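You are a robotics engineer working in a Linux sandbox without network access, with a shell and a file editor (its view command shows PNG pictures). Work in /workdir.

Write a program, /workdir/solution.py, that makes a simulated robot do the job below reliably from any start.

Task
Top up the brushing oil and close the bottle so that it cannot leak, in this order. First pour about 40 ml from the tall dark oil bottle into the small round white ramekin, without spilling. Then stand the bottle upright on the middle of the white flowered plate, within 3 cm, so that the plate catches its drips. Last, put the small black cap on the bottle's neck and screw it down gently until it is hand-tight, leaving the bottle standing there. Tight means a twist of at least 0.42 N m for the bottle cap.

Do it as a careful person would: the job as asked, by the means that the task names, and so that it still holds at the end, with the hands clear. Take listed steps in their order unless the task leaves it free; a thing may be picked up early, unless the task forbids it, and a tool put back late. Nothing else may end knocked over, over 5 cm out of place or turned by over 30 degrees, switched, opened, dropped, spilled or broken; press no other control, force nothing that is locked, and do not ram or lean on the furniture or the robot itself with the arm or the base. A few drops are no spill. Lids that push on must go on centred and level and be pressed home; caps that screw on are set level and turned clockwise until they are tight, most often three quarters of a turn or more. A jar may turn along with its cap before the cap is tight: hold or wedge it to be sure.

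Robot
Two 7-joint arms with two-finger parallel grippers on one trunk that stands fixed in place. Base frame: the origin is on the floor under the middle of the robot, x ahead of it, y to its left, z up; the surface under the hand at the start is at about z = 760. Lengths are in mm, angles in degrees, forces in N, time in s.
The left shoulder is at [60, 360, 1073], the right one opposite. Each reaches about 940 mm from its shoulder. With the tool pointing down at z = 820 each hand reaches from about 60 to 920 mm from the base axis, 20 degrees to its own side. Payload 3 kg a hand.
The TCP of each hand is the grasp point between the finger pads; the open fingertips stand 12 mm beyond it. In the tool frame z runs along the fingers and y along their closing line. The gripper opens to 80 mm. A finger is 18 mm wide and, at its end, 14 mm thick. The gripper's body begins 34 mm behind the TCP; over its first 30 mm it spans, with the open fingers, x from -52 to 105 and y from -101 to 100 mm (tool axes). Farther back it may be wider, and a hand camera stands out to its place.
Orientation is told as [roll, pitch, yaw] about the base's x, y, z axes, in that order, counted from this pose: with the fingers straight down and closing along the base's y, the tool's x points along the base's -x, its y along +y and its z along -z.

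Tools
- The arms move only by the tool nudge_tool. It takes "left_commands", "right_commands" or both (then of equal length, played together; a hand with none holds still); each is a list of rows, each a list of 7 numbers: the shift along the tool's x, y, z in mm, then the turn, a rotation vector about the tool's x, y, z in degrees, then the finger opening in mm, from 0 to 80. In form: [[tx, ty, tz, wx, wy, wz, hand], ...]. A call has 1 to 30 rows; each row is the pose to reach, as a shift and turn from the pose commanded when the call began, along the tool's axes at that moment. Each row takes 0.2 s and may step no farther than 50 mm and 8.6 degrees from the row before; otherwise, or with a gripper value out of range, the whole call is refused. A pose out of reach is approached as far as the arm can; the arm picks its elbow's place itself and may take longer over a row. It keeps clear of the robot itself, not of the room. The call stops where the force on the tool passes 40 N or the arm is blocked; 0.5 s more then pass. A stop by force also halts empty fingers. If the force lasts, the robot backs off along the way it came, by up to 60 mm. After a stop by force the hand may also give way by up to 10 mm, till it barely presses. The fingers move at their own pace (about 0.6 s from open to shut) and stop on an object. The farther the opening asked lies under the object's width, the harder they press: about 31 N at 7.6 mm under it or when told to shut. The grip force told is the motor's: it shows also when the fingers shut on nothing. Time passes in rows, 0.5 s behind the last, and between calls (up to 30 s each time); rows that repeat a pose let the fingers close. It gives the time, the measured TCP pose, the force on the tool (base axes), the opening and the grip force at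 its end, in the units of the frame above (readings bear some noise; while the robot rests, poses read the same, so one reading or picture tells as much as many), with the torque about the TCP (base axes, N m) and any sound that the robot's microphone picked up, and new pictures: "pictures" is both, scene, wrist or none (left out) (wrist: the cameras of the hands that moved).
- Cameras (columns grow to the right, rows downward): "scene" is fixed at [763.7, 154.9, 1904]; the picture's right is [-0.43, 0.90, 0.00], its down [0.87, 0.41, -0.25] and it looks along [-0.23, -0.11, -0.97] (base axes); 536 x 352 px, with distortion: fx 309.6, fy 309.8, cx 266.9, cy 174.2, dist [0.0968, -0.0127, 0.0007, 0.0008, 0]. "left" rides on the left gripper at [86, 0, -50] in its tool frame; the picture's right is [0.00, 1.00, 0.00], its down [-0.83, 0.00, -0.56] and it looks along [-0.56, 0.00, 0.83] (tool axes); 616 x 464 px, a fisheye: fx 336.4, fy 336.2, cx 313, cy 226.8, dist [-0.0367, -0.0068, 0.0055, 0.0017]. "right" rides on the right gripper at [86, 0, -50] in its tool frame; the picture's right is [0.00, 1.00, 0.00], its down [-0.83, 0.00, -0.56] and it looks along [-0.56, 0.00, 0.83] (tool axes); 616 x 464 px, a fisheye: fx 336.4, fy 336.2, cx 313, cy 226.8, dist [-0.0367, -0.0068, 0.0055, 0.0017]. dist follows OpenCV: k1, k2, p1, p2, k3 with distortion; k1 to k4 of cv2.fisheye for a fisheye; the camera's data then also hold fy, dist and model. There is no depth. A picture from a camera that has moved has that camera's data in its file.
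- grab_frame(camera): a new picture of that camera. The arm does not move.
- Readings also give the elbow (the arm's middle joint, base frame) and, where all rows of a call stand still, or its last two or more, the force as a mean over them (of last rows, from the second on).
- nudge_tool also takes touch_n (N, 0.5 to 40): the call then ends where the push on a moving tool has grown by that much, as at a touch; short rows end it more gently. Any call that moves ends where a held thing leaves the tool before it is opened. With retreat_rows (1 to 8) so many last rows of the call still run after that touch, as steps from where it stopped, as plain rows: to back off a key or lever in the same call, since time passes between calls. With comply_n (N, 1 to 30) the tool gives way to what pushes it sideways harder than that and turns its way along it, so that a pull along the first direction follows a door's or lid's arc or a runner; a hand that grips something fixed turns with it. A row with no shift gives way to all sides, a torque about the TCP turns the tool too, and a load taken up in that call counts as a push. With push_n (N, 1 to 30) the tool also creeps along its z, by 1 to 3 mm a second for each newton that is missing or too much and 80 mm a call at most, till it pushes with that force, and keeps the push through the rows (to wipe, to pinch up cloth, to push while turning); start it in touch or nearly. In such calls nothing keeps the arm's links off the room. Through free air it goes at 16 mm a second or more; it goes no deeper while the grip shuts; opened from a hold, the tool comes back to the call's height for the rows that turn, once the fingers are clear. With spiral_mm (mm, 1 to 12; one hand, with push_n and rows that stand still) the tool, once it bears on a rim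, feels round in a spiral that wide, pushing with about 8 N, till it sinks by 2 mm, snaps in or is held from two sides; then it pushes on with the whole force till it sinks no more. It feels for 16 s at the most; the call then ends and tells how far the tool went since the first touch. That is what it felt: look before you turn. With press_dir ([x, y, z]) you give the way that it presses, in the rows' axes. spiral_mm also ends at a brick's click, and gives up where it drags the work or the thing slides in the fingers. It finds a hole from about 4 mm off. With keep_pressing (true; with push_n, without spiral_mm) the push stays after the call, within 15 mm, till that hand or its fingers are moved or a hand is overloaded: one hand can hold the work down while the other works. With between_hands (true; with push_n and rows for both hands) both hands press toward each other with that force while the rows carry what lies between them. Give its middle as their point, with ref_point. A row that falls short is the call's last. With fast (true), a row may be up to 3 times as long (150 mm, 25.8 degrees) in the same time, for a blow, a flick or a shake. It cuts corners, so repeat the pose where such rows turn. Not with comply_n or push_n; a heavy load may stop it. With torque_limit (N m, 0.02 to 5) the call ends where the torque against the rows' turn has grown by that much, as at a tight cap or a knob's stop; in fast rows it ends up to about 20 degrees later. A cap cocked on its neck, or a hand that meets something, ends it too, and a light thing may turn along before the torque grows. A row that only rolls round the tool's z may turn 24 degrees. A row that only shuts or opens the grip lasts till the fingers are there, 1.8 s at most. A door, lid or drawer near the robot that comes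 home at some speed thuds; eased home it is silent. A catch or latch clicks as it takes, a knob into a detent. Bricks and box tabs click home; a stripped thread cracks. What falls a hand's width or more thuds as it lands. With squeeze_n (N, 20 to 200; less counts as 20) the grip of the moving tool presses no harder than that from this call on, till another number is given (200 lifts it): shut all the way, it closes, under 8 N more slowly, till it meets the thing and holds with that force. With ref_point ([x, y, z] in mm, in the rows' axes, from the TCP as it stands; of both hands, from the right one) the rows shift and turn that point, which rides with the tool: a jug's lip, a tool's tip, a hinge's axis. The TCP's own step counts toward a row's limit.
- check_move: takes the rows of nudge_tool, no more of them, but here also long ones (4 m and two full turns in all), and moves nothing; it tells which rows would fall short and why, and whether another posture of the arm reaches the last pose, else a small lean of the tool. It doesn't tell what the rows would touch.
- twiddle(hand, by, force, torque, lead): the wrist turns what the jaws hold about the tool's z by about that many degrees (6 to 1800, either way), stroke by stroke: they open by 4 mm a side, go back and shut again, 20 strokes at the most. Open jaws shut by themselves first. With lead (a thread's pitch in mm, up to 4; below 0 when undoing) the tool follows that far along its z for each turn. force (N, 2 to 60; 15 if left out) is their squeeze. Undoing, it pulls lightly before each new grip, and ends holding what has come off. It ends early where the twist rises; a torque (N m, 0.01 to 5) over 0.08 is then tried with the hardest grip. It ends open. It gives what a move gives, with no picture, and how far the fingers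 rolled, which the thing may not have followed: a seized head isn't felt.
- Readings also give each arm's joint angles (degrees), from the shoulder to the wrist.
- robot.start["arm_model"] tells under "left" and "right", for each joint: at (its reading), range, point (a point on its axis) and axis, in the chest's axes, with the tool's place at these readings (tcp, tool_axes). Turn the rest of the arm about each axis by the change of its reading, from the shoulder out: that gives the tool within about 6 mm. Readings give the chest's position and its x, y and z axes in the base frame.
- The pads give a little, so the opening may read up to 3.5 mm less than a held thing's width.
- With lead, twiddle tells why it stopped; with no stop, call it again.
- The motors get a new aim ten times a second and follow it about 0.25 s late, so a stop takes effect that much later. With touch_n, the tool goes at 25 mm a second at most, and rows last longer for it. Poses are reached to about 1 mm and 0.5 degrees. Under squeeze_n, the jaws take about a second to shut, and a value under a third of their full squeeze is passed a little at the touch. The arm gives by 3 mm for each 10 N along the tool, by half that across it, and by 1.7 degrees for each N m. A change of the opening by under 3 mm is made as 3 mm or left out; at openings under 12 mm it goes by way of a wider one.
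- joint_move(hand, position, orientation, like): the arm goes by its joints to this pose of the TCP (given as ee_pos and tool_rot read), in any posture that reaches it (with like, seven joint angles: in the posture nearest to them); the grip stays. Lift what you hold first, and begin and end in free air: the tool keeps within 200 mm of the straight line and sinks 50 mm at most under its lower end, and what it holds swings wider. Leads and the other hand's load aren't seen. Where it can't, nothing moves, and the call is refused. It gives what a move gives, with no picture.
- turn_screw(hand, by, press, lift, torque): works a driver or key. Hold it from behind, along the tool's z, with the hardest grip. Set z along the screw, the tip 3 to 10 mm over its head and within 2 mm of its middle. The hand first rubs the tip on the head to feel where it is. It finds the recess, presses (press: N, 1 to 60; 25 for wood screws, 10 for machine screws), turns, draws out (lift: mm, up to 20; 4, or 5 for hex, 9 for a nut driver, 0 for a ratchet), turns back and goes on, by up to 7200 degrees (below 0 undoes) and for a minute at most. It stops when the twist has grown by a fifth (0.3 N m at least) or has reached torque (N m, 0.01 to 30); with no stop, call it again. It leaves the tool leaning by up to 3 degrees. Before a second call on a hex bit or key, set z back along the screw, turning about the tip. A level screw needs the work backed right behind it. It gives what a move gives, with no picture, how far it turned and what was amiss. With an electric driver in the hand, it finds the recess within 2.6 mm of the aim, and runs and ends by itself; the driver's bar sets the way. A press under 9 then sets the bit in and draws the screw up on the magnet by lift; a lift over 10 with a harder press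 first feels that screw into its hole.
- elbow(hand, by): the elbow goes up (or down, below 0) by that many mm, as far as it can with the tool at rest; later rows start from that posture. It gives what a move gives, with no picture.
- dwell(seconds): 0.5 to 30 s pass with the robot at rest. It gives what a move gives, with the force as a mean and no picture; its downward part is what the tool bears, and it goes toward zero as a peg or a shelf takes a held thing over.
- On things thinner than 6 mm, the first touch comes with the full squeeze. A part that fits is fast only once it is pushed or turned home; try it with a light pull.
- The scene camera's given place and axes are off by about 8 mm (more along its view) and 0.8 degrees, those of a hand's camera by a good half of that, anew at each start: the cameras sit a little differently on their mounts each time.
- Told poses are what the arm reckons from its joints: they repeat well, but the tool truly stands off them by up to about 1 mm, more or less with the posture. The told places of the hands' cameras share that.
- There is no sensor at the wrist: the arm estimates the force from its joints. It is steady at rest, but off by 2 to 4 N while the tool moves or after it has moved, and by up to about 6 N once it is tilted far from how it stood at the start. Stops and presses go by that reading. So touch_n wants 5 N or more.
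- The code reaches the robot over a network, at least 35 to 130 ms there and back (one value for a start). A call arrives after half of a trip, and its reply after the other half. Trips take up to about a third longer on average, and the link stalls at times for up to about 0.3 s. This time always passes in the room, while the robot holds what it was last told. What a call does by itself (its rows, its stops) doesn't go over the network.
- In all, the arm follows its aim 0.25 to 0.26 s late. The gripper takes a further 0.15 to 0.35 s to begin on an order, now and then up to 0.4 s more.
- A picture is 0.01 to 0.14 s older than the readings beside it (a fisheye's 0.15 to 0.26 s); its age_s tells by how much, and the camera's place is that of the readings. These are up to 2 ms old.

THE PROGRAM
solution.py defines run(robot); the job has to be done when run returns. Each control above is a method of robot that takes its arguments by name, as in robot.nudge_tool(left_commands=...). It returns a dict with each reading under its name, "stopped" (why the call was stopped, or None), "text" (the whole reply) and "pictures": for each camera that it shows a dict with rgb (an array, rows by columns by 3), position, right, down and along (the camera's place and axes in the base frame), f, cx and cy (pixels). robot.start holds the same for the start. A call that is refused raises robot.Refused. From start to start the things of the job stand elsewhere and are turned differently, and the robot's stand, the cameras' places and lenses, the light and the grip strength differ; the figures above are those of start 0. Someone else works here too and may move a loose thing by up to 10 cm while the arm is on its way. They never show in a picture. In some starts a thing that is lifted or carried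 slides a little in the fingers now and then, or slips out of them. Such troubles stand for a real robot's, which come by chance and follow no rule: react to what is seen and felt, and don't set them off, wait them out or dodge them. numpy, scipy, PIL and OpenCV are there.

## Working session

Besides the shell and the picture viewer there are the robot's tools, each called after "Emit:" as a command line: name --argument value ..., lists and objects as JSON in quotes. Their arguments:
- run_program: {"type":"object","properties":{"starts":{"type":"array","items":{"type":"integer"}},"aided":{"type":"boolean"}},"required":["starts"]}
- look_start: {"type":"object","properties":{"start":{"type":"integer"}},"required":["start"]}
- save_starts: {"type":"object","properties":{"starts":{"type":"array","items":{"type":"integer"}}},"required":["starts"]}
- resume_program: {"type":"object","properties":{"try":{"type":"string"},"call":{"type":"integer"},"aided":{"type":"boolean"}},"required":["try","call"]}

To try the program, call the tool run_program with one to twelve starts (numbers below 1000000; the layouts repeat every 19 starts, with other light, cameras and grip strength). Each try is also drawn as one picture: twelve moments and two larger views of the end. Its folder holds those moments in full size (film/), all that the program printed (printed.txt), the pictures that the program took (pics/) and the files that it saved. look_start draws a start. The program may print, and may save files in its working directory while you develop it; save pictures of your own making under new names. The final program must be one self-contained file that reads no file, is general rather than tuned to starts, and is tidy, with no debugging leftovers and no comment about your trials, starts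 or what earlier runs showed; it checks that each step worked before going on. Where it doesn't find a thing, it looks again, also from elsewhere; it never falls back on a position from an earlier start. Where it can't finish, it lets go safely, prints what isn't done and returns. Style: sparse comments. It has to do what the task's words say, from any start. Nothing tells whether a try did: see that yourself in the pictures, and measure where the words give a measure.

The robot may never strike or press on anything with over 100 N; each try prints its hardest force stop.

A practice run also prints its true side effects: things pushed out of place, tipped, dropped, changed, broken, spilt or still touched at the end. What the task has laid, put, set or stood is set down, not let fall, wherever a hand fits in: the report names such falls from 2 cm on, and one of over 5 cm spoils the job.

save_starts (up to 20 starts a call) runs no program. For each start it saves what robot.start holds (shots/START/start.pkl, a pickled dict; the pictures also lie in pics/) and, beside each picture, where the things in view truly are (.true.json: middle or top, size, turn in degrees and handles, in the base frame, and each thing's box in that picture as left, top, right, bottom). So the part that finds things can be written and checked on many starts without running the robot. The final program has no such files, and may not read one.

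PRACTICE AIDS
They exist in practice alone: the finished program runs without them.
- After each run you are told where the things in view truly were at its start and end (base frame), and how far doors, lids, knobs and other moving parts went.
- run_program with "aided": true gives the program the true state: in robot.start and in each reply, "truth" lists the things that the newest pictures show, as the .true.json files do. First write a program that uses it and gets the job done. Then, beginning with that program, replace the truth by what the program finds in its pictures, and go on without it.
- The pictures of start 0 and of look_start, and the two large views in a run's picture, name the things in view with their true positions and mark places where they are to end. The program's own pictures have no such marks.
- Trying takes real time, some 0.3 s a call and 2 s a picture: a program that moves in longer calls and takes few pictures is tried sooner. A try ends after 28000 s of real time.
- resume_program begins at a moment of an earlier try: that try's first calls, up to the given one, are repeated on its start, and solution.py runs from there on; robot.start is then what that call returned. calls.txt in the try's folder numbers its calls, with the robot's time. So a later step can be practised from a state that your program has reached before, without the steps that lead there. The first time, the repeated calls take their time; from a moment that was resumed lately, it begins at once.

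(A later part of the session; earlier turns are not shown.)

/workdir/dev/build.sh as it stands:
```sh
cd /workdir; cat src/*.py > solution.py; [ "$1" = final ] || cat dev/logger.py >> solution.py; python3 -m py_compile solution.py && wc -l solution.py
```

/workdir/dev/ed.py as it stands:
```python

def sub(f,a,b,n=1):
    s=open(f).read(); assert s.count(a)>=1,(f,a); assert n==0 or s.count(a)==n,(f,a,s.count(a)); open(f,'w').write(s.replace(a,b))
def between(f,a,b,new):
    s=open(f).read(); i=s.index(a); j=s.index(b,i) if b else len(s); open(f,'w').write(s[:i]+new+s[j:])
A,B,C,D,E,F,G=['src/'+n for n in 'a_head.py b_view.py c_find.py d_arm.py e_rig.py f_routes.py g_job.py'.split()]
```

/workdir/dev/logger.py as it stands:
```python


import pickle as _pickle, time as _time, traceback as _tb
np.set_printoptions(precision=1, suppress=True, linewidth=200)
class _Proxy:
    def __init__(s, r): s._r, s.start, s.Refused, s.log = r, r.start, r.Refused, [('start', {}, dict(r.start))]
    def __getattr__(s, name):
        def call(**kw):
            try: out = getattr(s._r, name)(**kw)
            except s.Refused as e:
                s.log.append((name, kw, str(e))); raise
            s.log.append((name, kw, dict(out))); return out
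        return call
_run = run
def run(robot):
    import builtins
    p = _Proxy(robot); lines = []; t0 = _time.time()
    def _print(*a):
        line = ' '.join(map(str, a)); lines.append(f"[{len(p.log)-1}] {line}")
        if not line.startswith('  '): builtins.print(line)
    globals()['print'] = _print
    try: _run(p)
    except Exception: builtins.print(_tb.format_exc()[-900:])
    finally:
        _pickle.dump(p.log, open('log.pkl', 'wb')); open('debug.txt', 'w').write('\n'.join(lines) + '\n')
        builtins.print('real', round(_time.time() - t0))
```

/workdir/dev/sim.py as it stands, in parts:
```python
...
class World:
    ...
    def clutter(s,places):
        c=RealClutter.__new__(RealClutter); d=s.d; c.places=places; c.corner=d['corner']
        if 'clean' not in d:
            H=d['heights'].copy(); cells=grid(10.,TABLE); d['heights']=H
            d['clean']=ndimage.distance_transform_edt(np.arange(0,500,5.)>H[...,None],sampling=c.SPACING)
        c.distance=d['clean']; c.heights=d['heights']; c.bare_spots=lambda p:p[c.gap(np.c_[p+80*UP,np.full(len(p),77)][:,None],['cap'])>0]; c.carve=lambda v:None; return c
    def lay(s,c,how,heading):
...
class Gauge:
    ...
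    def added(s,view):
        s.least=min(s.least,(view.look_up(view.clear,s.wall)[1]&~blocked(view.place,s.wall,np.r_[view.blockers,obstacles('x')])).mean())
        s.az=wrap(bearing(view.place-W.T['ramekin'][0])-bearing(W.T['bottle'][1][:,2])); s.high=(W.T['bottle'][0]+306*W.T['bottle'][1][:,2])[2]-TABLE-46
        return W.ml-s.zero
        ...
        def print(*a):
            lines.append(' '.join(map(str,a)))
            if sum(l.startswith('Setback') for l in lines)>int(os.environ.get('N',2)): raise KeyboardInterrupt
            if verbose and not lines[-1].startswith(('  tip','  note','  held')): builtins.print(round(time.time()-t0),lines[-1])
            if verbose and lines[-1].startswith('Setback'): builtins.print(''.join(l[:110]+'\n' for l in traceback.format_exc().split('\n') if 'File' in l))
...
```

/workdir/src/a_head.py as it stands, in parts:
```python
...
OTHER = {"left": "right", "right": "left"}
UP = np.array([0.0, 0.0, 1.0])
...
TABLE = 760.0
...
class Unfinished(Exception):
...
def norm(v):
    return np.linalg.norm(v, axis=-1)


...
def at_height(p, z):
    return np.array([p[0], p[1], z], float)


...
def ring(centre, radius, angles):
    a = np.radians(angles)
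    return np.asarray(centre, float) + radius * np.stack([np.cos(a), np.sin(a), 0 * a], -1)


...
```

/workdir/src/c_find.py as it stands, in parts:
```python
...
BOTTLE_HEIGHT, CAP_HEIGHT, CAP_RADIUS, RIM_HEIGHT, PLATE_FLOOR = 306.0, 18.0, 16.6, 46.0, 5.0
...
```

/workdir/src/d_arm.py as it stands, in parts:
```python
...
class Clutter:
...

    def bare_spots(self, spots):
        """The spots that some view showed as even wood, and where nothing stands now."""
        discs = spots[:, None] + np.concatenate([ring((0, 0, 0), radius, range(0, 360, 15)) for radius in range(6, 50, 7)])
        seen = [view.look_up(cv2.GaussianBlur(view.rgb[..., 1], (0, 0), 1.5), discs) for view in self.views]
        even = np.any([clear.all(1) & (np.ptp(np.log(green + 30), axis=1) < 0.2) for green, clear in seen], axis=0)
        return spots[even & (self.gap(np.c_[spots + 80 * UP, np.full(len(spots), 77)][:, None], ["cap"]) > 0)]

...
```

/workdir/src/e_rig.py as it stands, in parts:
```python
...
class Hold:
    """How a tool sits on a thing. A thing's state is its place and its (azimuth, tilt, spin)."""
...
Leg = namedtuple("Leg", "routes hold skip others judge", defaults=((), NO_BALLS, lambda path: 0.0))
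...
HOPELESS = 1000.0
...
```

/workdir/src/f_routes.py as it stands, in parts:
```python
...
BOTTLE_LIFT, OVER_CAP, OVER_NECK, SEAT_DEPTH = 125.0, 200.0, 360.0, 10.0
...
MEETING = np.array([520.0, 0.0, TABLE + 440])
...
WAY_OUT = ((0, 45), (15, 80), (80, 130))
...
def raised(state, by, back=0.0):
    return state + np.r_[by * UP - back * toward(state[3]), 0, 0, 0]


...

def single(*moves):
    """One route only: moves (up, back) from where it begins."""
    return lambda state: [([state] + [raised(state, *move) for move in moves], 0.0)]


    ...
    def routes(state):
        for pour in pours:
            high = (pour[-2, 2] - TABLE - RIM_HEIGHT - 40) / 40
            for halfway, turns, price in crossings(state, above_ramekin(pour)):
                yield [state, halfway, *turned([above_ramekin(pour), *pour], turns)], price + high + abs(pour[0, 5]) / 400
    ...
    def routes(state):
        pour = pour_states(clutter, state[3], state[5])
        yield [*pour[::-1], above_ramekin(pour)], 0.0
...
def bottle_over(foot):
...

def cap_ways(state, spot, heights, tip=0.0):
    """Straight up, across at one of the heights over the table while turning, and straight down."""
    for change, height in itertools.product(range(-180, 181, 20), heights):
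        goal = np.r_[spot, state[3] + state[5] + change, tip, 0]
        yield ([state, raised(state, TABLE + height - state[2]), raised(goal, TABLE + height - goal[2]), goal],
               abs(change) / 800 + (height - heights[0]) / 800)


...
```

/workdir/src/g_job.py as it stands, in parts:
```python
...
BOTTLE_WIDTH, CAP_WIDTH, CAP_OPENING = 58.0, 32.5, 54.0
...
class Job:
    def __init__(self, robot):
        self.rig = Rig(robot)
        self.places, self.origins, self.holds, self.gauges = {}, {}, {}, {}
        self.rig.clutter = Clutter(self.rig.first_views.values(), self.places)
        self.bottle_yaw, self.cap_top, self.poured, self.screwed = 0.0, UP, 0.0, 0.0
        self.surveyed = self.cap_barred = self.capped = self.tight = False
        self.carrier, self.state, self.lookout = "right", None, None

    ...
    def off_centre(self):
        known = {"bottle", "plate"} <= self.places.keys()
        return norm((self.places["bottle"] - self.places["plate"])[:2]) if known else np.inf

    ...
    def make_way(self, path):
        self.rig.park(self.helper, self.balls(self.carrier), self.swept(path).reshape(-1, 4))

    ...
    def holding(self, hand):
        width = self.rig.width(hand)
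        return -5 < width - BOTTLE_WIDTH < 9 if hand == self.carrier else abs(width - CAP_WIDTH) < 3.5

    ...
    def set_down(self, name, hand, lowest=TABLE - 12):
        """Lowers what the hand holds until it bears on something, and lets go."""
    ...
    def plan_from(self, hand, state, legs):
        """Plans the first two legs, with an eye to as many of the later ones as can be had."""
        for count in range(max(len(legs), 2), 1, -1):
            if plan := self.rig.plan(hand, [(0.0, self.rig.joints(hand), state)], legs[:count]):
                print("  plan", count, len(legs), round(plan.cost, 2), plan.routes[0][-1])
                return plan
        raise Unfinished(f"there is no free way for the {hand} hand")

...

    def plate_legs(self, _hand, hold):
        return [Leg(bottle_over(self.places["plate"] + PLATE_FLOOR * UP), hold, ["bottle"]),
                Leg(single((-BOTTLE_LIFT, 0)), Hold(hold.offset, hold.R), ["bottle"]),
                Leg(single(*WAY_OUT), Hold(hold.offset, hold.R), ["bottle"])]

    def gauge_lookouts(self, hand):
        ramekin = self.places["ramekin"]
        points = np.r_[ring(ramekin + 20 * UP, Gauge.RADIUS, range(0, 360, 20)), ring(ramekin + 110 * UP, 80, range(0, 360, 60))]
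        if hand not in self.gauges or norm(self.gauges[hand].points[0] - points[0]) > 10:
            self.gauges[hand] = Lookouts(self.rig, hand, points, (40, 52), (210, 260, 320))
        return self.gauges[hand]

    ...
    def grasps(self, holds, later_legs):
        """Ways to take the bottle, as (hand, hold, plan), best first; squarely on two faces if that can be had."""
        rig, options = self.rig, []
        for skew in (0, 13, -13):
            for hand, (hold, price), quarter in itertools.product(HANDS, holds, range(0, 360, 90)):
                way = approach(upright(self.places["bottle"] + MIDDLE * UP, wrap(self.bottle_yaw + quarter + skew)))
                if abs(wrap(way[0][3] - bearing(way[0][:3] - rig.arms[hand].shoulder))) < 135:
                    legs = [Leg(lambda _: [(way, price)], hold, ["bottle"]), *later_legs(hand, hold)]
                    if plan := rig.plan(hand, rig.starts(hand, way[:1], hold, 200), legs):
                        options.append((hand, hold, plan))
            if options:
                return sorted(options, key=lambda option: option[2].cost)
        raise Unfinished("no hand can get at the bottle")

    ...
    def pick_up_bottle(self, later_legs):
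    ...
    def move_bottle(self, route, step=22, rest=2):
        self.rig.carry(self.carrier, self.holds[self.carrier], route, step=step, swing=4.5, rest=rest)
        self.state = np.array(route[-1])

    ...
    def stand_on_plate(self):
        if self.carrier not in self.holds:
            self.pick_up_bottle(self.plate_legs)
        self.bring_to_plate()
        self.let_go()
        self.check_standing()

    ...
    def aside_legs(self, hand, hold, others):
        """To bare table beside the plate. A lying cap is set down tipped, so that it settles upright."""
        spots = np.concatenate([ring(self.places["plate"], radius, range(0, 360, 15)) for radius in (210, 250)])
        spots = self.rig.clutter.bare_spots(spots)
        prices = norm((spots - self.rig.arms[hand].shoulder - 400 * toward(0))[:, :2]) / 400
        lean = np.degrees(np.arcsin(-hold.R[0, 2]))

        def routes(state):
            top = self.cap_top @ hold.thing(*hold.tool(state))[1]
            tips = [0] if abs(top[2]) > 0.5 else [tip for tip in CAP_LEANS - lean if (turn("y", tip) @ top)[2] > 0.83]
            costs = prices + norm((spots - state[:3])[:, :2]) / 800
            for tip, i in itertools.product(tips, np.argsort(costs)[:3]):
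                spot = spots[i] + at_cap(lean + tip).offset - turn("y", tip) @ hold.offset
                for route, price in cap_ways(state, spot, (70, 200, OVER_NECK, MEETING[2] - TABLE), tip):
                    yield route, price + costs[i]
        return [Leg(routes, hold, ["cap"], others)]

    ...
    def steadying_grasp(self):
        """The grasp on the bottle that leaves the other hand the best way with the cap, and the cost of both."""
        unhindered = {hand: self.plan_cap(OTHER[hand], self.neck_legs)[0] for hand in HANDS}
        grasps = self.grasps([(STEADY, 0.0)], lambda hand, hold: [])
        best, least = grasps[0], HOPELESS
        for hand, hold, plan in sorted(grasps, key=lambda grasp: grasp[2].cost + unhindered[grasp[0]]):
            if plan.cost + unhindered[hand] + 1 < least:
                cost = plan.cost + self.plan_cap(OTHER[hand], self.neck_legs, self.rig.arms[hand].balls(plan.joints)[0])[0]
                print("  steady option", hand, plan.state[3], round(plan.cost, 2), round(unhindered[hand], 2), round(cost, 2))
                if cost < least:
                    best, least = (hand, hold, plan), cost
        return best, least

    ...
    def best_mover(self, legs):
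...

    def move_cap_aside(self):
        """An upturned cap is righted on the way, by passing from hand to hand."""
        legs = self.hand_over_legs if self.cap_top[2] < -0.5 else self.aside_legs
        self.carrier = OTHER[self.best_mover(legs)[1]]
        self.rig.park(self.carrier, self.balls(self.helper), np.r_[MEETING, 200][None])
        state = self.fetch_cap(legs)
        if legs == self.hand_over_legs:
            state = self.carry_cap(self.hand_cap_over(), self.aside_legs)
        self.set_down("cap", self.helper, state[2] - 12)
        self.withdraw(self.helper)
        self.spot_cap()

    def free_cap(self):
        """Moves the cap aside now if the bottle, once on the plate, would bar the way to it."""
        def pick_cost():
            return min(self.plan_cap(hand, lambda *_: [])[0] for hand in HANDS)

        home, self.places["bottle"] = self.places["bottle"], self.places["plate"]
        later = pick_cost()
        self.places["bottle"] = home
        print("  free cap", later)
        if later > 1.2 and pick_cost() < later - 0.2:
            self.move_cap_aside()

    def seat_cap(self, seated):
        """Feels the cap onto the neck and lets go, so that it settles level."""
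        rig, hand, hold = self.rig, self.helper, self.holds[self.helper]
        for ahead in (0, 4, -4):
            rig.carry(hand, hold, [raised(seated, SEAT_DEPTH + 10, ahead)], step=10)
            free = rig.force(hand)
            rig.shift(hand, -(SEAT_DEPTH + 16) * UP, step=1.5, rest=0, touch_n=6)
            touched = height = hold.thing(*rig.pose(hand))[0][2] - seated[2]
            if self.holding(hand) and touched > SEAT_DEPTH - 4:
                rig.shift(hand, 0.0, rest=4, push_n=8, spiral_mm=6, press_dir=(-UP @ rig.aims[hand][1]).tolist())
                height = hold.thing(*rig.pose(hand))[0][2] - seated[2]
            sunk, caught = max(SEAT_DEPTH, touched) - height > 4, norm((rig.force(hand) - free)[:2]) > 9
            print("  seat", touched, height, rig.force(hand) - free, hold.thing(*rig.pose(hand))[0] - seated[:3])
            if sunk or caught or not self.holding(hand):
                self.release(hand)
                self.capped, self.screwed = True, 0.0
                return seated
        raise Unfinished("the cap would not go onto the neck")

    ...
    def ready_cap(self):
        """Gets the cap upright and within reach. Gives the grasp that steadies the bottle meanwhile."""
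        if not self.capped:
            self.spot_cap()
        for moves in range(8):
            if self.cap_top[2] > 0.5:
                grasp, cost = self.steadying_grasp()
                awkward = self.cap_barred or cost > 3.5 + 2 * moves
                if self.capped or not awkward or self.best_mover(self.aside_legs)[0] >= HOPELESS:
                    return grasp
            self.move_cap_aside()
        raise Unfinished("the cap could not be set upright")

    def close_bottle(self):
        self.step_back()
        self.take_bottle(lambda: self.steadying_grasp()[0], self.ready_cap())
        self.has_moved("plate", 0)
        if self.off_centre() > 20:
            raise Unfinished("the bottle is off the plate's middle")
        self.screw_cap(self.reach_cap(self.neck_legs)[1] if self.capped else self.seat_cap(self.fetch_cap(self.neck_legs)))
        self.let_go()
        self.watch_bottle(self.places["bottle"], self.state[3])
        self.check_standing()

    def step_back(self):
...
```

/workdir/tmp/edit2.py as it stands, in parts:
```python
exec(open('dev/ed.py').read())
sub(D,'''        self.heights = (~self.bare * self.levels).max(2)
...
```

```bash
cd /workdir && cat > dev/short.sh <<'EOF'
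cat "$@" | sed -E "s/ calls [0-9]+ pics [0-9]+//; s/ gauge 1.00 z[0-9]+ d[0-9]+ a-?[0-9]+//; s/'screw the cap on': the cap slipped from the fingers\.//; s/ +/ /g; s/\. ?\]/]/g; s/gaps //"
EOF
sh dev/short.sh tmp/s012.txt tmp/s34.txt
```

```text
0 0 22s [18. 21] lr h75 Done.
0 1 16s [18. 21] rr h56 Done.
0 2 44s [12. 20] rcr h74 Done.
0 3 26s [25. 19] rr h56 Done.
0 4 25s [20. 19] rr h56 Done.
0 5 21s [28. 21] lr h75 Done.
0 6 27s [ 0. 23] lcr h56 Done.
0 7 23s [ 5. 21] rr h56 Done.
0 8 18s [18. 21] lr h56 Done.
0 9 25s [12. 23] lcl h103 Done.
0 10 31s [16. 19] lr h56 Done.
0 11 22s [ 5. 21] rr h56 Done.
0 12 41s [13. 23] lcr h75 Done.
0 13 29s [18. 17] rr h56 Done.
0 14 38s [16. 22] rr h56 Done.
0 15 32s [20. 19] lr h68 Done.
0 16 24s [ 7. 21] lr h56 Done.
0 17 31s [20. 20] rl h56 Done.
0 18 46s [17. 21] lcr h56 Done.
1 0 39s [23. 21] llr h75 moved bottle [671. 132] Done.
1 1 29s [16. 21] rlr h56 moved bottle [737. -90] Done.
1 2 54s [12. 20] rrcr h74 moved bottle [750. -40] Done.
1 3 40s [16. 23] rrl h56 moved bottle [800. -78] Done.
1 4 54s [20. 19] rrr h56 moved bottle [ 703. -103] Done.
1 5 45s [28. 21] llr h75 moved bottle [831. -36] Done.
1 6 39s [ 0. 23] llcr h147 moved bottle [926. 76] Done.
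1 7 34s [ 5. 21] rrr h56 moved bottle [785. 22] Done.
1 8 27s [13. 16] lrr h56 moved bottle [841. -24] Done.
1 9 29s [12. 21] llcl h76 moved bottle [731. 11] Done.
1 10 31s [19. 19] llr h56 moved bottle [744. -51] Done.
1 11 26s [ 5. 21] rrr h56 moved bottle [ 757. -128] Done.
1 12 13s [96. 73] l moved bottle [941. -22] 'pour the oil': no hand can get at the bottle. 'pour the oil': no hand can get at the bottle. GAVE UP
1 13 41s [18. 23] rlcl h75 moved bottle [789. -2] Done.
1 14 41s [20. 22] rrr h56 moved bottle [741. -81] Done.
1 15 43s [20. 19] llr h68 moved bottle [732. -3] Done.
1 16 31s [ 7. 18] lrr h56 moved bottle [863. -22] Done.
1 17 42s [ 1. 20] rrl h56 moved bottle [879. 18] Done.
1 18 51s [18. 21] lrcr h56 moved bottle [875. -6] Done.
2 0 23s [10. 21] lr h75 moved ramekin [ 343. -317] Done.
2 1 17s [18. 21] rr h59 moved ramekin [ 344. -498] Done.
2 2 47s [12. 23] rcr h56 moved ramekin [ 317. -181] Done.
2 3 30s [25. 19] rr h56 moved ramekin [ 273. -427] Done.
2 4 37s [20. 19] rr h56 moved ramekin [ 341. -242] Done.
2 5 32s [29. 21] lr h147 moved ramekin [ 360. -167] Done.
2 6 42s [ 0. 21] lcr h147 moved ramekin [ 294. -122] Done.
2 7 40s [23. 21] rr h56 moved ramekin [ 337. -184] Done.
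2 8 25s [18. 21] lr h56 moved ramekin [ 294. -424] Done.
2 9 50s [12. 23] lcl h147 moved ramekin [ 315. -151] Done.
2 10 41s [16. 19] lr h56 moved ramekin [ 350. -490] Done.
2 11 34s [17. 15] rr h56 moved ramekin [ 351. -390] Done.
2 12 57s [13. 23] lcr h56 moved ramekin [ 311. -130] Done.
2 13 38s [18. 17] rr h56 moved ramekin [ 301. -420] Done.
3 0 23s [18. 21] lr h75 moved plate [386. 122] Done.
3 1 17s [18. 5] rr h56 moved plate [ 433. -182] Done.
3 2 28s [12. 20] rr h74 moved plate [581. -75] Done.
3 3 26s [16. 21] rl h56 moved plate [377. -95] Done.
3 4 27s [17. 21] rr h56 moved plate [468. -86] Done.
3 5 18s [28. 21] lr h75 moved plate [344. -10] Done.
```

```bash
cd /workdir; ps aux | grep sim.py | head -5; tail -3 tmp/s34.txt | cut -c1-300; cat /tmp/bash_jobs.1000/527f07e0e0f0/stderr | tail; sh dev/short.sh tmp/sup.txt
```

```text
agent     5738  0.0  0.0   4320  2672 ?        S    08:51   0:00 grep sim.py
3 3 26s calls 168 pics 78 gaps [16. 21.] rl gauge 1.00 z36 d354 a-60 h56 moved plate [377. -95.] Done.
3 4 27s calls 141 pics 77 gaps [17. 21.] rr gauge 1.00 z35 d294 a-60 h56 moved plate [468. -86.] Done.
3 5 18s calls 149 pics 76 gaps [28. 21.] lr gauge 1.00 z36 d354 a60 h75 moved plate [344. -10.] Done.cat: tmp/sup.txt: No such file or directory
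```

```bash
cd /workdir && export OMP_NUM_THREADS=1 OPENBLAS_NUM_THREADS=1 && kill -INT 5185; V=1 timeout -s ABRT 150 python3 -u -X faulthandler dev/sim.py 3 6 2>&1 | grep -v "^Extension" | cut -c1-170 | tail -40
```

```text
2   free cap 1.367943607958439
11   grasp left 134.0 [829.83  51.45 913.    21.     0.     0.  ] 1.58
14   plan 5 5 1.49 [ 365.    -53.58  867.29 -100.     98.     40.  ]
16 Poured 39 ml.
16   plan 3 3 0.05 [ 628.86   91.41 1043.     30.      0.      0.  ]
17   plan 3 3 0.03 [ 612.24  141.64 1043.     45.      0.      0.  ]
18   set down bottle changed by as much as was asked [612.24 141.64 917.92]
18 The bottle stands 0 mm from the plate's middle.
24   steady option left 44.99999999999983 0.07 3.39 1000.07
24   steady option left -45.00000000000017 0.17 3.39 5.08
47   cap plan left 2.11 [ 0.  0. 15.] [800.6  130.46 960.    60.     0.     0.  ] [557.89 344.48 760.   140.     0.     0.  ] [0. 0. 1.]
47   plan 2 1 1.48 [557.89 344.48 760.   140.     0.     0.  ]
48   set down cap changed by as much as was asked [557.89 344.48 757.6 ]
58   steady option left 44.99999999999983 0.11 1.11 1000.11
59   steady option left -45.00000000000017 0.15 1.11 1000.15
Fatal Python error: Aborted

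Current thread 0x00007f32894e1780 (most recent call first):
  File "/workdir/src/d_arm.py", line 31 in forward
  File "/workdir/src/d_arm.py", line 37 in solve
  File "/workdir/src/e_rig.py", line 83 in follow
  File "/workdir/src/e_rig.py", line 97 in plan
  File "/workdir/src/g_job.py", line 466 in plan_cap
  File "/workdir/src/g_job.py", line 520 in reach_cap
  File "/workdir/src/g_job.py", line 544 in fetch_cap
  File "/workdir/src/g_job.py", line 589 in move_cap_aside
  File "/workdir/src/g_job.py", line 674 in ready_cap
  File "/workdir/src/g_job.py", line 679 in close_bottle
  File "/workdir/src/g_job.py", line 704 in run
  File "/workdir/dev/sim.py", line 145 in <module>
```

```bash
cd /workdir && export OMP_NUM_THREADS=1 OPENBLAS_NUM_THREADS=1 && python3 - <<'EOF'
exec(open('dev/ed.py').read())
sub(G,"self.carrier, self.state, self.lookout = \"right\", None, None","self.carrier, self.capper, self.state, self.lookout = \"right\", None, None, None")
sub(G,"self.rig.arms[hand].shoulder - 400","self.rig.arms[self.capper or hand].shoulder - 400")
sub(G,"""                awkward = self.cap_barred""","""                self.capper, awkward = OTHER[grasp[0]], self.cap_barred""")
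sub(G,"for skew in (0, 13, -13):","for skew in (0, 13, -13, 24, -24):")
sub(G,"-5 < width - BOTTLE_WIDTH < 9","-5 < width - BOTTLE_WIDTH < 12")
S='dev/sim.py'
sub(S,"s.high=(W.T['bottle'][0]+306*W.T['bottle'][1][:,2])[2]-TABLE-46","\n        if W.ml==s.zero: s.high=(W.T['bottle'][0]+306*W.T['bottle'][1][:,2])[2]-TABLE-46")
EOF
timeout 500 python3 dev/sim.py 3 6 > tmp/a.txt; timeout 100 python3 dev/sim.py 1 12 >> tmp/a.txt; timeout 200 python3 dev/sim.py 2 5 9 >> tmp/a.txt; sh dev/short.sh tmp/a.txt;  sh dev/short.sh tmp/s012.txt | tail -5; sh dev/short.sh tmp/s34.txt | tail -n +7
```

```text
3 6 61s [13. 21] lcl h44 moved plate [612. 142] Done.
1 12 25s [96. 73] l moved bottle [941. -22] 'pour the oil': no hand can get at the bottle. 'pour the oil': no hand can get at the bottle. GAVE UP
2 5 35s [29. 21] lr h122 moved ramekin [ 360. -167] Done.
2 9 49s [12. 23] lcl h122 moved ramekin [ 315. -151] Done.
2 14 46s [16. 17] rr h56 moved ramekin [ 374. -345] Done.
2 15 63s [20. 19] lr h56 moved ramekin [ 490. -379] Done.
2 16 55s [ 7. 21] lr h75 moved ramekin [303. -64] Done.
2 17 58s [20. 20] rl h56 moved ramekin [ 266. -389] Done.
2 18 33s [ 7. 23] lr h56 moved ramekin [289. -15] Done.
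3 6 1679s [11. 74] lccccccccccccccccccccccc h56 moved plate [612. 142] 'screw the cap on': the cap could not be set upright. 'screw the cap on': the cap could not be set upright. GAVE UP
3 7 60s [23. 19] rr h56 moved plate [496. -68] Done.
3 8 44s [18. 21] lr h56 moved plate [429. -33] Done.
3 9 42s [23. 15] lr h103 moved plate [524. -95] Done.
3 10 75s [16. 21] lcr h56 moved plate [558. 5] Done.
3 11 27s [17. 18] rr h56 moved plate [442. -94] Done.
3 12 26s [28. 75] lrrr h75 moved plate [624. 29] 'screw the cap on': the cap is out of reach. 'screw the cap on': the cap is out of reach. GAVE UP
3 13 33s [22. 11] rl h56 moved plate [ 330. -119] Done.
3 14 43s [16. 22] rr h56 moved plate [ 359. -112] Done.
```

```bash
cd /workdir && export OMP_NUM_THREADS=1 OPENBLAS_NUM_THREADS=1 && python3 - <<'EOF'
exec(open('dev/ed.py').read())
between(G,"    def plate_legs(","    def gauge_lookouts(",'''    def plate_legs(self, _hand, hold):
        return standing_legs(self.places["plate"] + PLATE_FLOOR * UP, hold)

''')
sub(F,"def cap_ways(",'''def standing_legs(foot, hold):
    empty = Hold(hold.offset, hold.R)
    return [Leg(bottle_over(foot), hold, ["bottle"]), Leg(single((-BOTTLE_LIFT, 0)), empty, ["bottle"]),
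            Leg(single(*WAY_OUT), empty, ["bottle"])]


def cap_ways(''')
sub(G,'''        spots = np.concatenate([ring(self.places["plate"], radius, range(0, 360, 15)) for radius in (210, 250)])
        spots = self.rig.clutter.bare_spots(spots)
''','''        spots = self.rig.clutter.bare_spots(self.places["plate"])
''')
sub(D,'''    def bare_spots(self, spots):
        """The spots that some view showed as even wood, and where nothing stands now."""
''','''    def bare_spots(self, centre):
        """Spots round a centre that some view showed as even wood, and where nothing stands now."""
        spots = np.concatenate([ring(centre, radius, range(0, 360, 15)) for radius in (210, 250)])
''')
sub('dev/sim.py',"c.bare_spots=lambda p:p[","c.bare_spots=lambda o:(p:=np.concatenate([ring(o,r,range(0,360,15)) for r in (210,250)]))[")
sub(G,'''        self.carrier = OTHER[self.best_mover(legs)[1]]
''','''        cost, mover = self.best_mover(legs)
        if cost >= HOPELESS:
            self.move_bottle_aside()
            mover = self.best_mover(legs)[1]
        self.carrier = OTHER[mover]
''')
between(G,"    def free_cap(","    def seat_cap(",'''    def hindrance(self, bottle):
        """How hard the cap would be to pick up with the bottle standing there."""
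        home, self.places["bottle"] = self.places["bottle"], bottle
        cost = self.best_mover(no_legs)[0]
        self.places["bottle"] = home
        return cost

    def free_cap(self):
        """Moves the cap aside now if the bottle, once on the plate, would bar the way to it."""
        later = self.hindrance(self.places["plate"])
        print("  free cap", later)
        if later > 1.2 and self.hindrance(self.places["bottle"]) < later - 0.2:
            self.move_cap_aside()

    def move_bottle_aside(self):
        spots = self.rig.clutter.bare_spots(self.places["plate"])
        spots = spots[np.argsort(norm(spots - at_height(MEETING, TABLE)) - 0.5 * norm(spots - self.places["cap"]))]
        spot = next((spot for spot in spots if self.hindrance(spot) < 1.5), None)
        if spot is None:
            raise Unfinished("the cap is out of reach")
        self.pick_up_bottle(lambda _hand, hold: standing_legs(spot, hold))
        plan = self.plan_from(self.carrier, self.state, standing_legs(spot, self.holds[self.carrier]))
        self.make_way(plan.paths[0])
        self.move_bottle([*plan.routes[0], raised(plan.routes[1][-1], 45)])
        self.set_down("bottle", self.carrier)
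        self.step_back()

''')
between(G,"        for moves in range(8):","    def close_bottle(",'''        for moves in range(6):
            if self.cap_top[2] > 0.5:
                grasp, cost = self.steadying_grasp()
                if self.capped or cost < 3.5 + 2 * moves and not self.cap_barred:
                    return grasp
                self.capper = OTHER[grasp[0]]
            self.move_cap_aside()
            if self.off_centre() > 20:
                self.stand_on_plate()
                self.step_back()
        raise Unfinished("the cap could not be set upright")

''')
sub(G,"lambda hand, hold: [])","no_legs)")
sub(F,"def single(*moves):",'''def no_legs(*_):
    return []


def single(*moves):''')
EOF
timeout 300 python3 dev/sim.py 3 12 > tmp/a.txt;  DROP=plate timeout 270 python3 dev/sim.py 0 0 4 >> tmp/a.txt; sh dev/short.sh tmp/a.txt; sh dev/short.sh tmp/s34.txt | tail -n +16
```

```text
3 12 57s [24. 23] llclr h55 moved plate [624. 29] Done.
0 0 125s [16. 21] lrlclr h55 dropped [408. 3] Done.
3 15 34s [20. 22] lr h68 moved plate [566. -61] Done.
3 16 26s [ 7. 19] lr h56 moved plate [578. -34] Done.
3 17 38s [20. 22] rl h56 moved plate [467. 6] Done.
3 18 27s [17. 22] lr h56 moved plate [564. -88] Done.
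4 0 37s [18. 21] lr h75 moved cap [806. 191] Done.
4 1 28s [ 4. 18] rr h56 moved cap [735. 87] Done.
4 2 70s [ 1. 20] rcr h74 moved cap [841. 34] Done.
4 3 41s [29. 22] rl h56 moved cap [822. -39] Done.
```

```bash
cd /workdir && export OMP_NUM_THREADS=1 OPENBLAS_NUM_THREADS=1 && kill -- -$(cat /tmp/bash_jobs.1000/527f07e0e0f0/pid); (DROP=plate V=1 timeout 250 python3 -u dev/sim.py 0 4 > tmp/a.txt & V=1 timeout 250 python3 -u dev/sim.py 4 4 > tmp/b.txt; wait); tail -n +8 tmp/a.txt tmp/b.txt | grep -v "File\|^$" | cut -c1-170
```

```text
==> tmp/a.txt <==
38   steady option right 59.9999999999967 0.25 0.93 2.2
38   grasp right 188.0 [516.71 -36.91 918.    60.     0.     0.  ] 0.25
43   cap plan left 1.75 [ 0.    0.   17.17] [ 800.41   80.78  960.   -140.      0.      0.  ] [ 516.71  -36.91 1061.   -180.      0.      0.  ] [0. 0. 1.]
43   plan 2 2 1.32 [ 516.71  -36.91 1061.   -160.      0.      0.  ]
43 Setback in the step 'screw the cap on': the cap slipped from the fingers.
55   grasp left 134.0 [516.71 -36.91 918.    60.     0.     0.  ] 0.19
56   plan 3 3 0.03 [ 571.06  165.93 1038.     75.      0.      0.  ]
56   set down bottle changed by as much as was asked [571.06 165.93 910.91]
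118   cap plan left 1.83 [ 0.  0. 15.] [473.75 -71.26 965.   -60.     0.     0.  ] [ 313.86   17.44  760.   -160.      0.      0.  ] [0. 0. 1.]
119   plan 2 1 1.48 [ 313.86   17.44  760.   -160.      0.      0.  ]
119   set down cap changed by as much as was asked [313.86  17.44 760.  ]
124   grasp left 134.0 [571.06 165.93 913.    75.     0.     0.  ] 0.13
125   plan 3 3 0.06 [ 516.71  -36.91 1043.     45.      0.      0.  ]
126   set down bottle changed by as much as was asked [516.71 -36.91 917.92]
126 The bottle stands 0 mm from the plate's middle.
135   steady option right -45.000000000000455 0.08 0.59 1000.08
139   steady option right 134.99999999999955 0.08 0.59 1.34
139   grasp right 188.0 [516.71 -36.91 918.   135.     0.     0.  ] 0.08
144   cap plan left 1.22 [ 0.  0. 15.] [ 313.86   17.44  960.   -160.      0.      0.  ] [ 516.71  -36.91 1061.   -100.      0.      0.  ] [0. 0. 1.]
145   plan 2 2 1.01 [ 516.71  -36.91 1061.    -60.      0.      0.  ]
145   seat -0.2222222222221717 -0.2222222222221717 [0. 0. 0.] [ 0.   -0.   -0.22]
145   plan 2 1 0.68 [ 516.71  -36.91 1061.   -100.      0.      0.  ]
145   first False 99.99999999999994 [0. 0. 0.]
145   twiddle the twist at the wrist rose to the torque asked for 349.99999999999994 [ 516.71  -36.91 1076.  ]
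145 The cap is tight at 0.60 N m after 350 degrees.
145 The bottle stands 0 mm from the plate's middle.
146 Done.
0 4 146s calls 276 pics 120 gaps [16. 21.] rrlclr gauge 1.00 z35 d294 a-60 h44 dropped [474. -71.] 'screw the cap on': the cap slipped from the fingers. Done.
==> tmp/b.txt <==
36   steady option right 59.9999999999967 0.25 0.93 2.2
36   grasp right 188.0 [516.71 -36.91 918.    60.     0.     0.  ] 0.25
41   cap plan left 1.75 [ 0.    0.   17.17] [ 800.41   80.78  960.   -140.      0.      0.  ] [ 516.71  -36.91 1061.   -180.      0.      0.  ] [0. 0. 1.]
47   cap plan left 1.4 [ 0.    0.   15.83] [738.16  99.99 960.    40.     0.     0.  ] [ 516.71  -36.91 1061.   -180.      0.      0.  ] [0. 0. 1.]
48   plan 2 2 1.12 [ 516.71  -36.91 1061.   -100.      0.      0.  ]
48   seat -0.22222222222239907 -0.22222222222239907 [0. 0. 0.] [ 0.   -0.   -0.22]
48   plan 2 1 0.76 [ 516.71  -36.91 1061.   -180.      0.      0.  ]
48   first False 99.99999999999996 [0. 0. 0.]
48   twiddle the twist at the wrist rose to the torque asked for 349.99999999999994 [ 516.71  -36.91 1076.  ]
48 The cap is tight at 0.60 N m after 350 degrees.
48 The bottle stands 0 mm from the plate's middle.
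49 Done.
4 4 49s calls 150 pics 79 gaps [20. 19.] rr gauge 1.00 z35 d294 a-60 h44 moved cap [738. 100.] Done.
```

```bash
cd /workdir && cp -r src bak/src_0920 && sh dev/build.sh; df -h /workdir | tail -1
```

```text
1786 solution.py
/dev/vda        252G  4.3G   77G   6% /
```

Emit:
run_program --starts '[59,60,62,64,65,66,67,68,71,72,74,75]' --aided true

```text
start 59: the program ran to its end; ended at 362 s after 238 calls; force stops 1, the hardest at 40 N; side effects: none; picture: runs/024_start59/film.png
truly, at the start (base frame, mm): olive oil bottle middle [832.0, -59.0, 913.0], turned -128.0 degrees; oil dish middle [380.0, -202.0, 783.0], turned 36.0 degrees; plate top [606.0, 11.0, 765.0], turned -155.0 degrees; mozzarella piece middle [582.0, -295.0, 794.0], turned -80.0 degrees; mozzarella piece middle [621.0, -313.0, 801.0], turned -56.0 degrees; mozzarella piece middle [599.0, -265.0, 790.0], turned -100.0 degrees; mozzarella piece middle [584.0, -319.0, 795.0], turned -87.0 degrees; square bowl middle [634.0, -285.0, 804.0], turned -90.0 degrees; mozzarella piece middle [603.0, -292.0, 791.0], turned -92.0 degrees; mozzarella piece middle [613.0, -342.0, 805.0], turned -89.0 degrees; basil sprig middle [543.0, -68.0, 786.0], turned -163.0 degrees; mozzarella piece middle [613.0, -285.0, 778.0], turned -104.0 degrees; mozzarella piece middle [628.0, -313.0, 786.0], turned -84.0 degrees
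truly, at the end (base frame, mm): olive oil bottle middle [609.0, 10.0, 918.0], turned -135.0 degrees; oil dish middle [380.0, -202.0, 783.0], turned 36.0 degrees; bottle cap middle [609.0, 10.0, 1066.0], turned -25.0 degrees; mozzarella piece middle [582.0, -295.0, 794.0], turned -80.0 degrees; mozzarella piece middle [621.0, -313.0, 801.0], turned -56.0 degrees; mozzarella piece middle [599.0, -265.0, 790.0], turned -100.0 degrees; mozzarella piece middle [584.0, -319.0, 795.0], turned -87.0 degrees; square bowl middle [634.0, -285.0, 804.0], turned -90.0 degrees; mozzarella piece middle [603.0, -292.0, 791.0], turned -92.0 degrees; mozzarella piece middle [613.0, -342.0, 805.0], turned -89.0 degrees; basil sprig middle [542.0, -68.0, 786.0], turned -162.0 degrees; mozzarella piece middle [613.0, -285.0, 778.0], turned -104.0 degrees; mozzarella piece middle [628.0, -313.0, 786.0], turned -84.0 degrees; mozzarella piece middle [597.0, -335.0, 784.0], turned -98.0 degrees
Poured 39 ml.
The bottle stands 3 mm from the plate's middle.
The cap is tight at 0.60 N m after 362 degrees.
The bottle stands 3 mm from the plate's middle.
Done.
real 1358

start 60: the program ran to its end; ended at 329 s after 216 calls; force stops 0; side effects: none; picture: runs/024_start60/film.png
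truly, at the start (base frame, mm): olive oil bottle middle [761.0, -32.0, 913.0], turned 8.0 degrees; oil dish middle [228.0, -378.0, 783.0], turned 108.0 degrees; plate top [304.0, -152.0, 765.0], turned -9.0 degrees; mozzarella piece middle [564.0, -392.0, 805.0], turned -89.0 degrees; mozzarella piece middle [571.0, -363.0, 801.0], turned -56.0 degrees; mozzarella piece middle [588.0, -398.0, 798.0], turned -91.0 degrees
truly, at the end (base frame, mm): olive oil bottle middle [305.0, -151.0, 918.0], turned -180.0 degrees; oil dish middle [228.0, -378.0, 783.0], turned 108.0 degrees; plate top [304.0, -152.0, 765.0], turned -9.0 degrees; bottle cap middle [305.0, -151.0, 1066.0], turned -90.0 degrees; mozzarella piece middle [564.0, -392.0, 805.0], turned -89.0 degrees; mozzarella piece middle [571.0, -363.0, 801.0], turned -56.0 degrees; mozzarella piece middle [588.0, -398.0, 798.0], turned -91.0 degrees
Poured 40 ml.
The bottle stands 2 mm from the plate's middle.
The cap is tight at 0.60 N m after 362 degrees.
The bottle stands 2 mm from the plate's middle.
Done.
real 1333

start 62: the program ran to its end; ended at 331 s after 216 calls; force stops 0; side effects: none; picture: runs/024_start62/film.png
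truly, at the start (base frame, mm): olive oil bottle middle [748.0, -31.0, 913.0], turned 24.0 degrees; oil dish middle [345.0, -260.0, 783.0], turned -157.0 degrees; plate top [412.0, 14.0, 765.0], turned 176.0 degrees; mozzarella piece middle [564.0, -342.0, 805.0], turned -89.0 degrees; mozzarella piece middle [571.0, -313.0, 801.0], turned -56.0 degrees; mozzarella piece middle [588.0, -348.0, 798.0], turned -91.0 degrees; mozzarella piece middle [610.0, -320.0, 795.0], turned -106.0 degrees; mozzarella piece middle [534.0, -319.0, 795.0], turned -87.0 degrees; square bowl middle [584.0, -285.0, 804.0], turned -90.0 degrees; mozzarella piece middle [532.0, -294.0, 794.0], turned -80.0 degrees; mozzarella piece middle [553.0, -292.0, 791.0], turned -92.0 degrees; mozzarella piece middle [575.0, -339.0, 785.0], turned -95.0 degrees; mozzarella piece middle [547.0, -335.0, 784.0], turned -98.0 degrees; mozzarella piece middle [578.0, -313.0, 786.0], turned -84.0 degrees; mozzarella piece middle [599.0, -332.0, 780.0], turned -87.0 degrees; mozzarella piece middle [620.0, -293.0, 787.0], turned -174.0 degrees
truly, at the end (base frame, mm): olive oil bottle middle [413.0, 15.0, 918.0], turned 75.0 degrees; oil dish middle [345.0, -260.0, 783.0], turned -157.0 degrees; plate top [412.0, 14.0, 765.0], turned 176.0 degrees; bottle cap middle [413.0, 15.0, 1066.0], turned -94.0 degrees; mozzarella piece middle [564.0, -342.0, 805.0], turned -89.0 degrees; mozzarella piece middle [571.0, -313.0, 801.0], turned -56.0 degrees; mozzarella piece middle [588.0, -348.0, 798.0], turned -91.0 degrees; mozzarella piece middle [610.0, -320.0, 795.0], turned -106.0 degrees; mozzarella piece middle [534.0, -319.0, 795.0], turned -87.0 degrees; square bowl middle [584.0, -285.0, 804.0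], turned -90.0 degrees; mozzarella piece middle [532.0, -294.0, 794.0], turned -80.0 degrees; mozzarella piece middle [553.0, -292.0, 791.0], turned -92.0 degrees; mozzarella piece middle [575.0, -339.0, 785.0], turned -95.0 degrees; mozzarella piece middle [547.0, -335.0, 784.0], turned -98.0 degrees; mozzarella piece middle [578.0, -313.0, 786.0], turned -84.0 degrees; mozzarella piece middle [599.0, -332.0, 780.0], turned -87.0 degrees
Poured 41 ml.
The bottle stands 2 mm from the plate's middle.
The cap is tight at 0.60 N m after 354 degrees.
The bottle stands 1 mm from the plate's middle.
Done.
real 1261

start 64: the program ran to its end; ended at 387 s after 274 calls; force stops 0; side effects: none; picture: runs/024_start64/film.png
truly, at the start (base frame, mm): olive oil bottle middle [717.0, -12.0, 913.0], turned 69.0 degrees; oil dish middle [356.0, -272.0, 783.0], turned -60.0 degrees; plate top [533.0, 7.0, 765.0], turned 3.0 degrees
truly, at the end (base frame, mm): olive oil bottle middle [533.0, 9.0, 918.0], turned 46.0 degrees; oil dish middle [356.0, -272.0, 783.0], turned -60.0 degrees; bottle cap middle [533.0, 10.0, 1066.0], turned -83.0 degrees
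Poured 40 ml.
The bottle stands 3 mm from the plate's middle.
Setback in the step 'screw the cap on': there is no free way for the left hand.
The cap is tight at 0.60 N m after 354 degrees.
The bottle stands 4 mm from the plate's middle.
Done.
real 1385

start 65: the program ran to its end; ended at 299 s after 209 calls; force stops 0; side effects: none; picture: runs/024_start65/film.png
truly, at the start (base frame, mm): olive oil bottle middle [873.0, -68.0, 913.0], turned -44.0 degrees; oil dish middle [334.0, -337.0, 783.0], turned 130.0 degrees; plate top [372.0, -63.0, 765.0], turned -97.0 degrees
truly, at the end (base frame, mm): olive oil bottle middle [372.0, -65.0, 918.0], turned -135.0 degrees; oil dish middle [334.0, -337.0, 783.0], turned 130.0 degrees; plate top [372.0, -63.0, 765.0], turned -97.0 degrees; bottle cap middle [372.0, -65.0, 1066.0], turned -125.0 degrees
Poured 42 ml.
The bottle stands 1 mm from the plate's middle.
The cap is tight at 0.60 N m after 360 degrees.
The bottle stands 3 mm from the plate's middle.
Done.
real 1279

start 66: the program ran to its end; ended at 332 s after 228 calls; force stops 0; side effects: none; picture: runs/024_start66/film.png
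truly, at the start (base frame, mm): olive oil bottle middle [773.0, -65.0, 913.0], turned 21.0 degrees; oil dish middle [370.0, -117.0, 783.0], turned -163.0 degrees; plate top [598.0, -28.0, 765.0], turned 84.0 degrees; basil sprig middle [563.0, 66.0, 786.0], turned 76.0 degrees; pastry brush middle [400.0, 220.0, 766.0], turned -90.0 degrees
truly, at the end (base frame, mm): olive oil bottle middle [599.0, -29.0, 918.0], turned 30.0 degrees; oil dish middle [370.0, -117.0, 783.0], turned -163.0 degrees; bottle cap middle [599.0, -29.0, 1066.0], turned -67.0 degrees; basil sprig middle [564.0, 67.0, 786.0], turned 77.0 degrees; pastry brush middle [400.0, 220.0, 766.0], turned -90.0 degrees
Poured 40 ml.
The bottle stands 0 mm from the plate's middle.
The cap is tight at 0.60 N m after 352 degrees.
The bottle stands 1 mm from the plate's middle.
Done.
real 1199

start 67: the program ran to its end; ended at 342 s after 238 calls; force stops 0; side effects: none; picture: runs/024_start67/film.png
truly, at the start (base frame, mm): olive oil bottle middle [840.0, -42.0, 913.0], turned -166.0 degrees; oil dish middle [386.0, -412.0, 783.0], turned 13.0 degrees; plate top [485.0, 25.0, 765.0], turned -74.0 degrees
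truly, at the end (base frame, mm): olive oil bottle middle [489.0, 21.0, 918.0], turned -135.0 degrees; oil dish middle [386.0, -412.0, 783.0], turned 13.0 degrees; bottle cap middle [489.0, 21.0, 1066.0], turned -122.0 degrees
Poured 42 ml.
The bottle stands 3 mm from the plate's middle.
The cap is tight at 0.60 N m after 372 degrees.
The bottle stands 7 mm from the plate's middle.
Done.
real 1361

start 68: the program ran to its end; ended at 324 s after 221 calls; force stops 0; side effects: none; picture: runs/024_start68/film.png
truly, at the start (base frame, mm): olive oil bottle middle [797.0, -65.0, 913.0], turned 45.0 degrees; oil dish middle [403.0, -442.0, 783.0], turned -42.0 degrees; plate top [494.0, -72.0, 765.0], turned -93.0 degrees
truly, at the end (base frame, mm): olive oil bottle middle [493.0, -72.0, 918.0], turned -45.0 degrees; oil dish middle [403.0, -442.0, 783.0], turned -42.0 degrees; plate top [494.0, -72.0, 765.0], turned -93.0 degrees; bottle cap middle [493.0, -72.0, 1066.0], turned 57.0 degrees
Poured 38 ml.
The bottle stands 1 mm from the plate's middle.
The cap is tight at 0.60 N m after 352 degrees.
The bottle stands 3 mm from the plate's middle.
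Done.
real 1286

start 71: the program ran to its end; ended at 495 s after 297 calls; force stops 0; side effects: none; picture: runs/024_start71/film.png
truly, at the start (base frame, mm): olive oil bottle middle [790.0, -16.0, 913.0], turned -135.0 degrees; oil dish middle [331.0, -313.0, 783.0], turned 126.0 degrees; plate top [330.0, -28.0, 765.0], turned -6.0 degrees; mozzarella piece middle [614.0, -342.0, 805.0], turned -89.0 degrees; mozzarella piece middle [621.0, -313.0, 801.0], turned -56.0 degrees; mozzarella piece middle [638.0, -348.0, 798.0], turned -91.0 degrees; mozzarella piece middle [584.0, -319.0, 795.0], turned -87.0 degrees
truly, at the end (base frame, mm): olive oil bottle middle [332.0, -27.0, 918.0], turned -15.0 degrees; oil dish middle [331.0, -313.0, 783.0], turned 126.0 degrees; plate top [330.0, -28.0, 765.0], turned -6.0 degrees; bottle cap middle [332.0, -27.0, 1066.0], turned 15.0 degrees; mozzarella piece middle [614.0, -342.0, 805.0], turned -89.0 degrees; mozzarella piece middle [621.0, -313.0, 801.0], turned -56.0 degrees; mozzarella piece middle [638.0, -348.0, 798.0], turned -91.0 degrees; mozzarella piece middle [584.0, -319.0, 795.0], turned -87.0 degrees
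Poured 40 ml.
The bottle stands 1 mm from the plate's middle.
Setback in the step 'screw the cap on': the cap slipped from the fingers.
The cap is tight at 0.60 N m after 486 degrees.
The bottle stands 1 mm from the plate's middle.
Done.
real 1585

start 72: the program ran to its end; ended at 324 s after 219 calls; force stops 0; side effects: none; picture: runs/024_start72/film.png
truly, at the start (base frame, mm): olive oil bottle middle [699.0, 67.0, 913.0], turned -53.0 degrees; oil dish middle [430.0, -299.0, 783.0], turned -10.0 degrees; plate top [500.0, 0.0, 765.0], turned -90.0 degrees; mozzarella piece middle [614.0, -342.0, 805.0], turned -89.0 degrees; mozzarella piece middle [621.0, -313.0, 801.0], turned -56.0 degrees; mozzarella piece middle [638.0, -348.0, 798.0], turned -91.0 degrees; square bowl middle [634.0, -285.0, 804.0], turned -90.0 degrees; mozzarella piece middle [584.0, -319.0, 795.0], turned -87.0 degrees; mozzarella piece middle [582.0, -294.0, 794.0], turned -80.0 degrees; mozzarella piece middle [660.0, -320.0, 795.0], turned -106.0 degrees; mozzarella piece middle [603.0, -292.0, 791.0], turned -92.0 degrees
truly, at the end (base frame, mm): olive oil bottle middle [502.0, -1.0, 918.0], turned -44.0 degrees; oil dish middle [430.0, -299.0, 783.0], turned -10.0 degrees; bottle cap middle [502.0, -1.0, 1066.0], turned -86.0 degrees; mozzarella piece middle [614.0, -342.0, 805.0], turned -89.0 degrees; mozzarella piece middle [621.0, -313.0, 801.0], turned -56.0 degrees; mozzarella piece middle [638.0, -348.0, 798.0], turned -91.0 degrees; square bowl middle [634.0, -285.0, 804.0], turned -90.0 degrees; mozzarella piece middle [584.0, -319.0, 795.0], turned -87.0 degrees; mozzarella piece middle [582.0, -294.0, 794.0], turned -80.0 degrees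; mozzarella piece middle [660.0, -320.0, 795.0], turned -106.0 degrees
Poured 40 ml.
The bottle stands 1 mm from the plate's middle.
The cap is tight at 0.60 N m after 360 degrees.
The bottle stands 3 mm from the plate's middle.
Done.
real 1251

start 74: the program ran to its end; ended at 410 s after 256 calls; force stops 0; side effects: none; picture: runs/024_start74/film.png
truly, at the start (base frame, mm): olive oil bottle middle [827.0, -59.0, 913.0], turned 3.0 degrees; oil dish middle [280.0, -297.0, 783.0], turned -174.0 degrees; plate top [441.0, -86.0, 765.0], turned -113.0 degrees; pepper mill middle [770.0, 140.0, 850.0], turned -90.0 degrees
truly, at the end (base frame, mm): olive oil bottle middle [443.0, -86.0, 918.0], turned -75.0 degrees; oil dish middle [280.0, -297.0, 783.0], turned -174.0 degrees; bottle cap middle [443.0, -86.0, 1066.0], turned 158.0 degrees; pepper mill middle [770.0, 140.0, 850.0], turned -90.0 degrees
Poured 40 ml.
The bottle stands 1 mm from the plate's middle.
The cap is tight at 0.60 N m after 356 degrees.
The bottle stands 3 mm from the plate's middle.
Done.
real 1457

start 75: the program ran to its end; ended at 381 s after 229 calls; force stops 0; side effects: none; picture: runs/024_start75/film.png
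truly, at the start (base frame, mm): olive oil bottle middle [800.0, -24.0, 913.0], turned -148.0 degrees; oil dish middle [292.0, -72.0, 783.0], turned -68.0 degrees; plate top [556.0, 10.0, 765.0], turned 143.0 degrees; mozzarella piece middle [621.0, -313.0, 801.0], turned -56.0 degrees; mozzarella piece middle [614.0, -342.0, 805.0], turned -89.0 degrees; square bowl middle [634.0, -285.0, 804.0], turned -90.0 degrees; mozzarella piece middle [582.0, -294.0, 794.0], turned -80.0 degrees; mozzarella piece middle [584.0, -319.0, 795.0], turned -87.0 degrees; mozzarella piece middle [638.0, -348.0, 798.0], turned -91.0 degrees; mozzarella piece middle [603.0, -292.0, 791.0], turned -92.0 degrees; mozzarella piece middle [660.0, -320.0, 795.0], turned -106.0 degrees; mozzarella piece middle [599.0, -264.0, 790.0], turned -100.0 degrees; mozzarella piece middle [628.0, -313.0, 786.0], turned -84.0 degrees; mozzarella piece middle [597.0, -335.0, 784.0], turned -98.0 degrees; mozzarella piece middle [625.0, -339.0, 785.0], turned -95.0 degrees; mozzarella piece middle [670.0, -293.0, 787.0], turned -174.0 degrees
truly, at the end (base frame, mm): olive oil bottle middle [555.0, 10.0, 918.0], turned -135.0 degrees; oil dish middle [292.0, -72.0, 783.0], turned -68.0 degrees; plate top [556.0, 10.0, 765.0], turned 143.0 degrees; bottle cap middle [555.0, 10.0, 1066.0], turned -124.0 degrees; mozzarella piece middle [621.0, -313.0, 801.0], turned -56.0 degrees; mozzarella piece middle [614.0, -342.0, 805.0], turned -89.0 degrees; square bowl middle [634.0, -285.0, 804.0], turned -90.0 degrees; mozzarella piece middle [582.0, -294.0, 794.0], turned -80.0 degrees; mozzarella piece middle [584.0, -319.0, 795.0], turned -87.0 degrees; mozzarella piece middle [638.0, -348.0, 798.0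], turned -91.0 degrees; mozzarella piece middle [603.0, -292.0, 791.0], turned -92.0 degrees; mozzarella piece middle [660.0, -320.0, 795.0], turned -106.0 degrees; mozzarella piece middle [599.0, -264.0, 790.0], turned -100.0 degrees; mozzarella piece middle [628.0, -313.0, 786.0], turned -84.0 degrees; mozzarella piece middle [597.0, -335.0, 784.0], turned -98.0 degrees; mozzarella piece middle [625.0, -339.0, 785.0], turned -95.0 degrees
Poured 40 ml.
The bottle stands 1 mm from the plate's middle.
The cap is tight at 0.60 N m after 337 degrees.
The bottle stands 3 mm from the plate's middle.
Done.
real 1405
```

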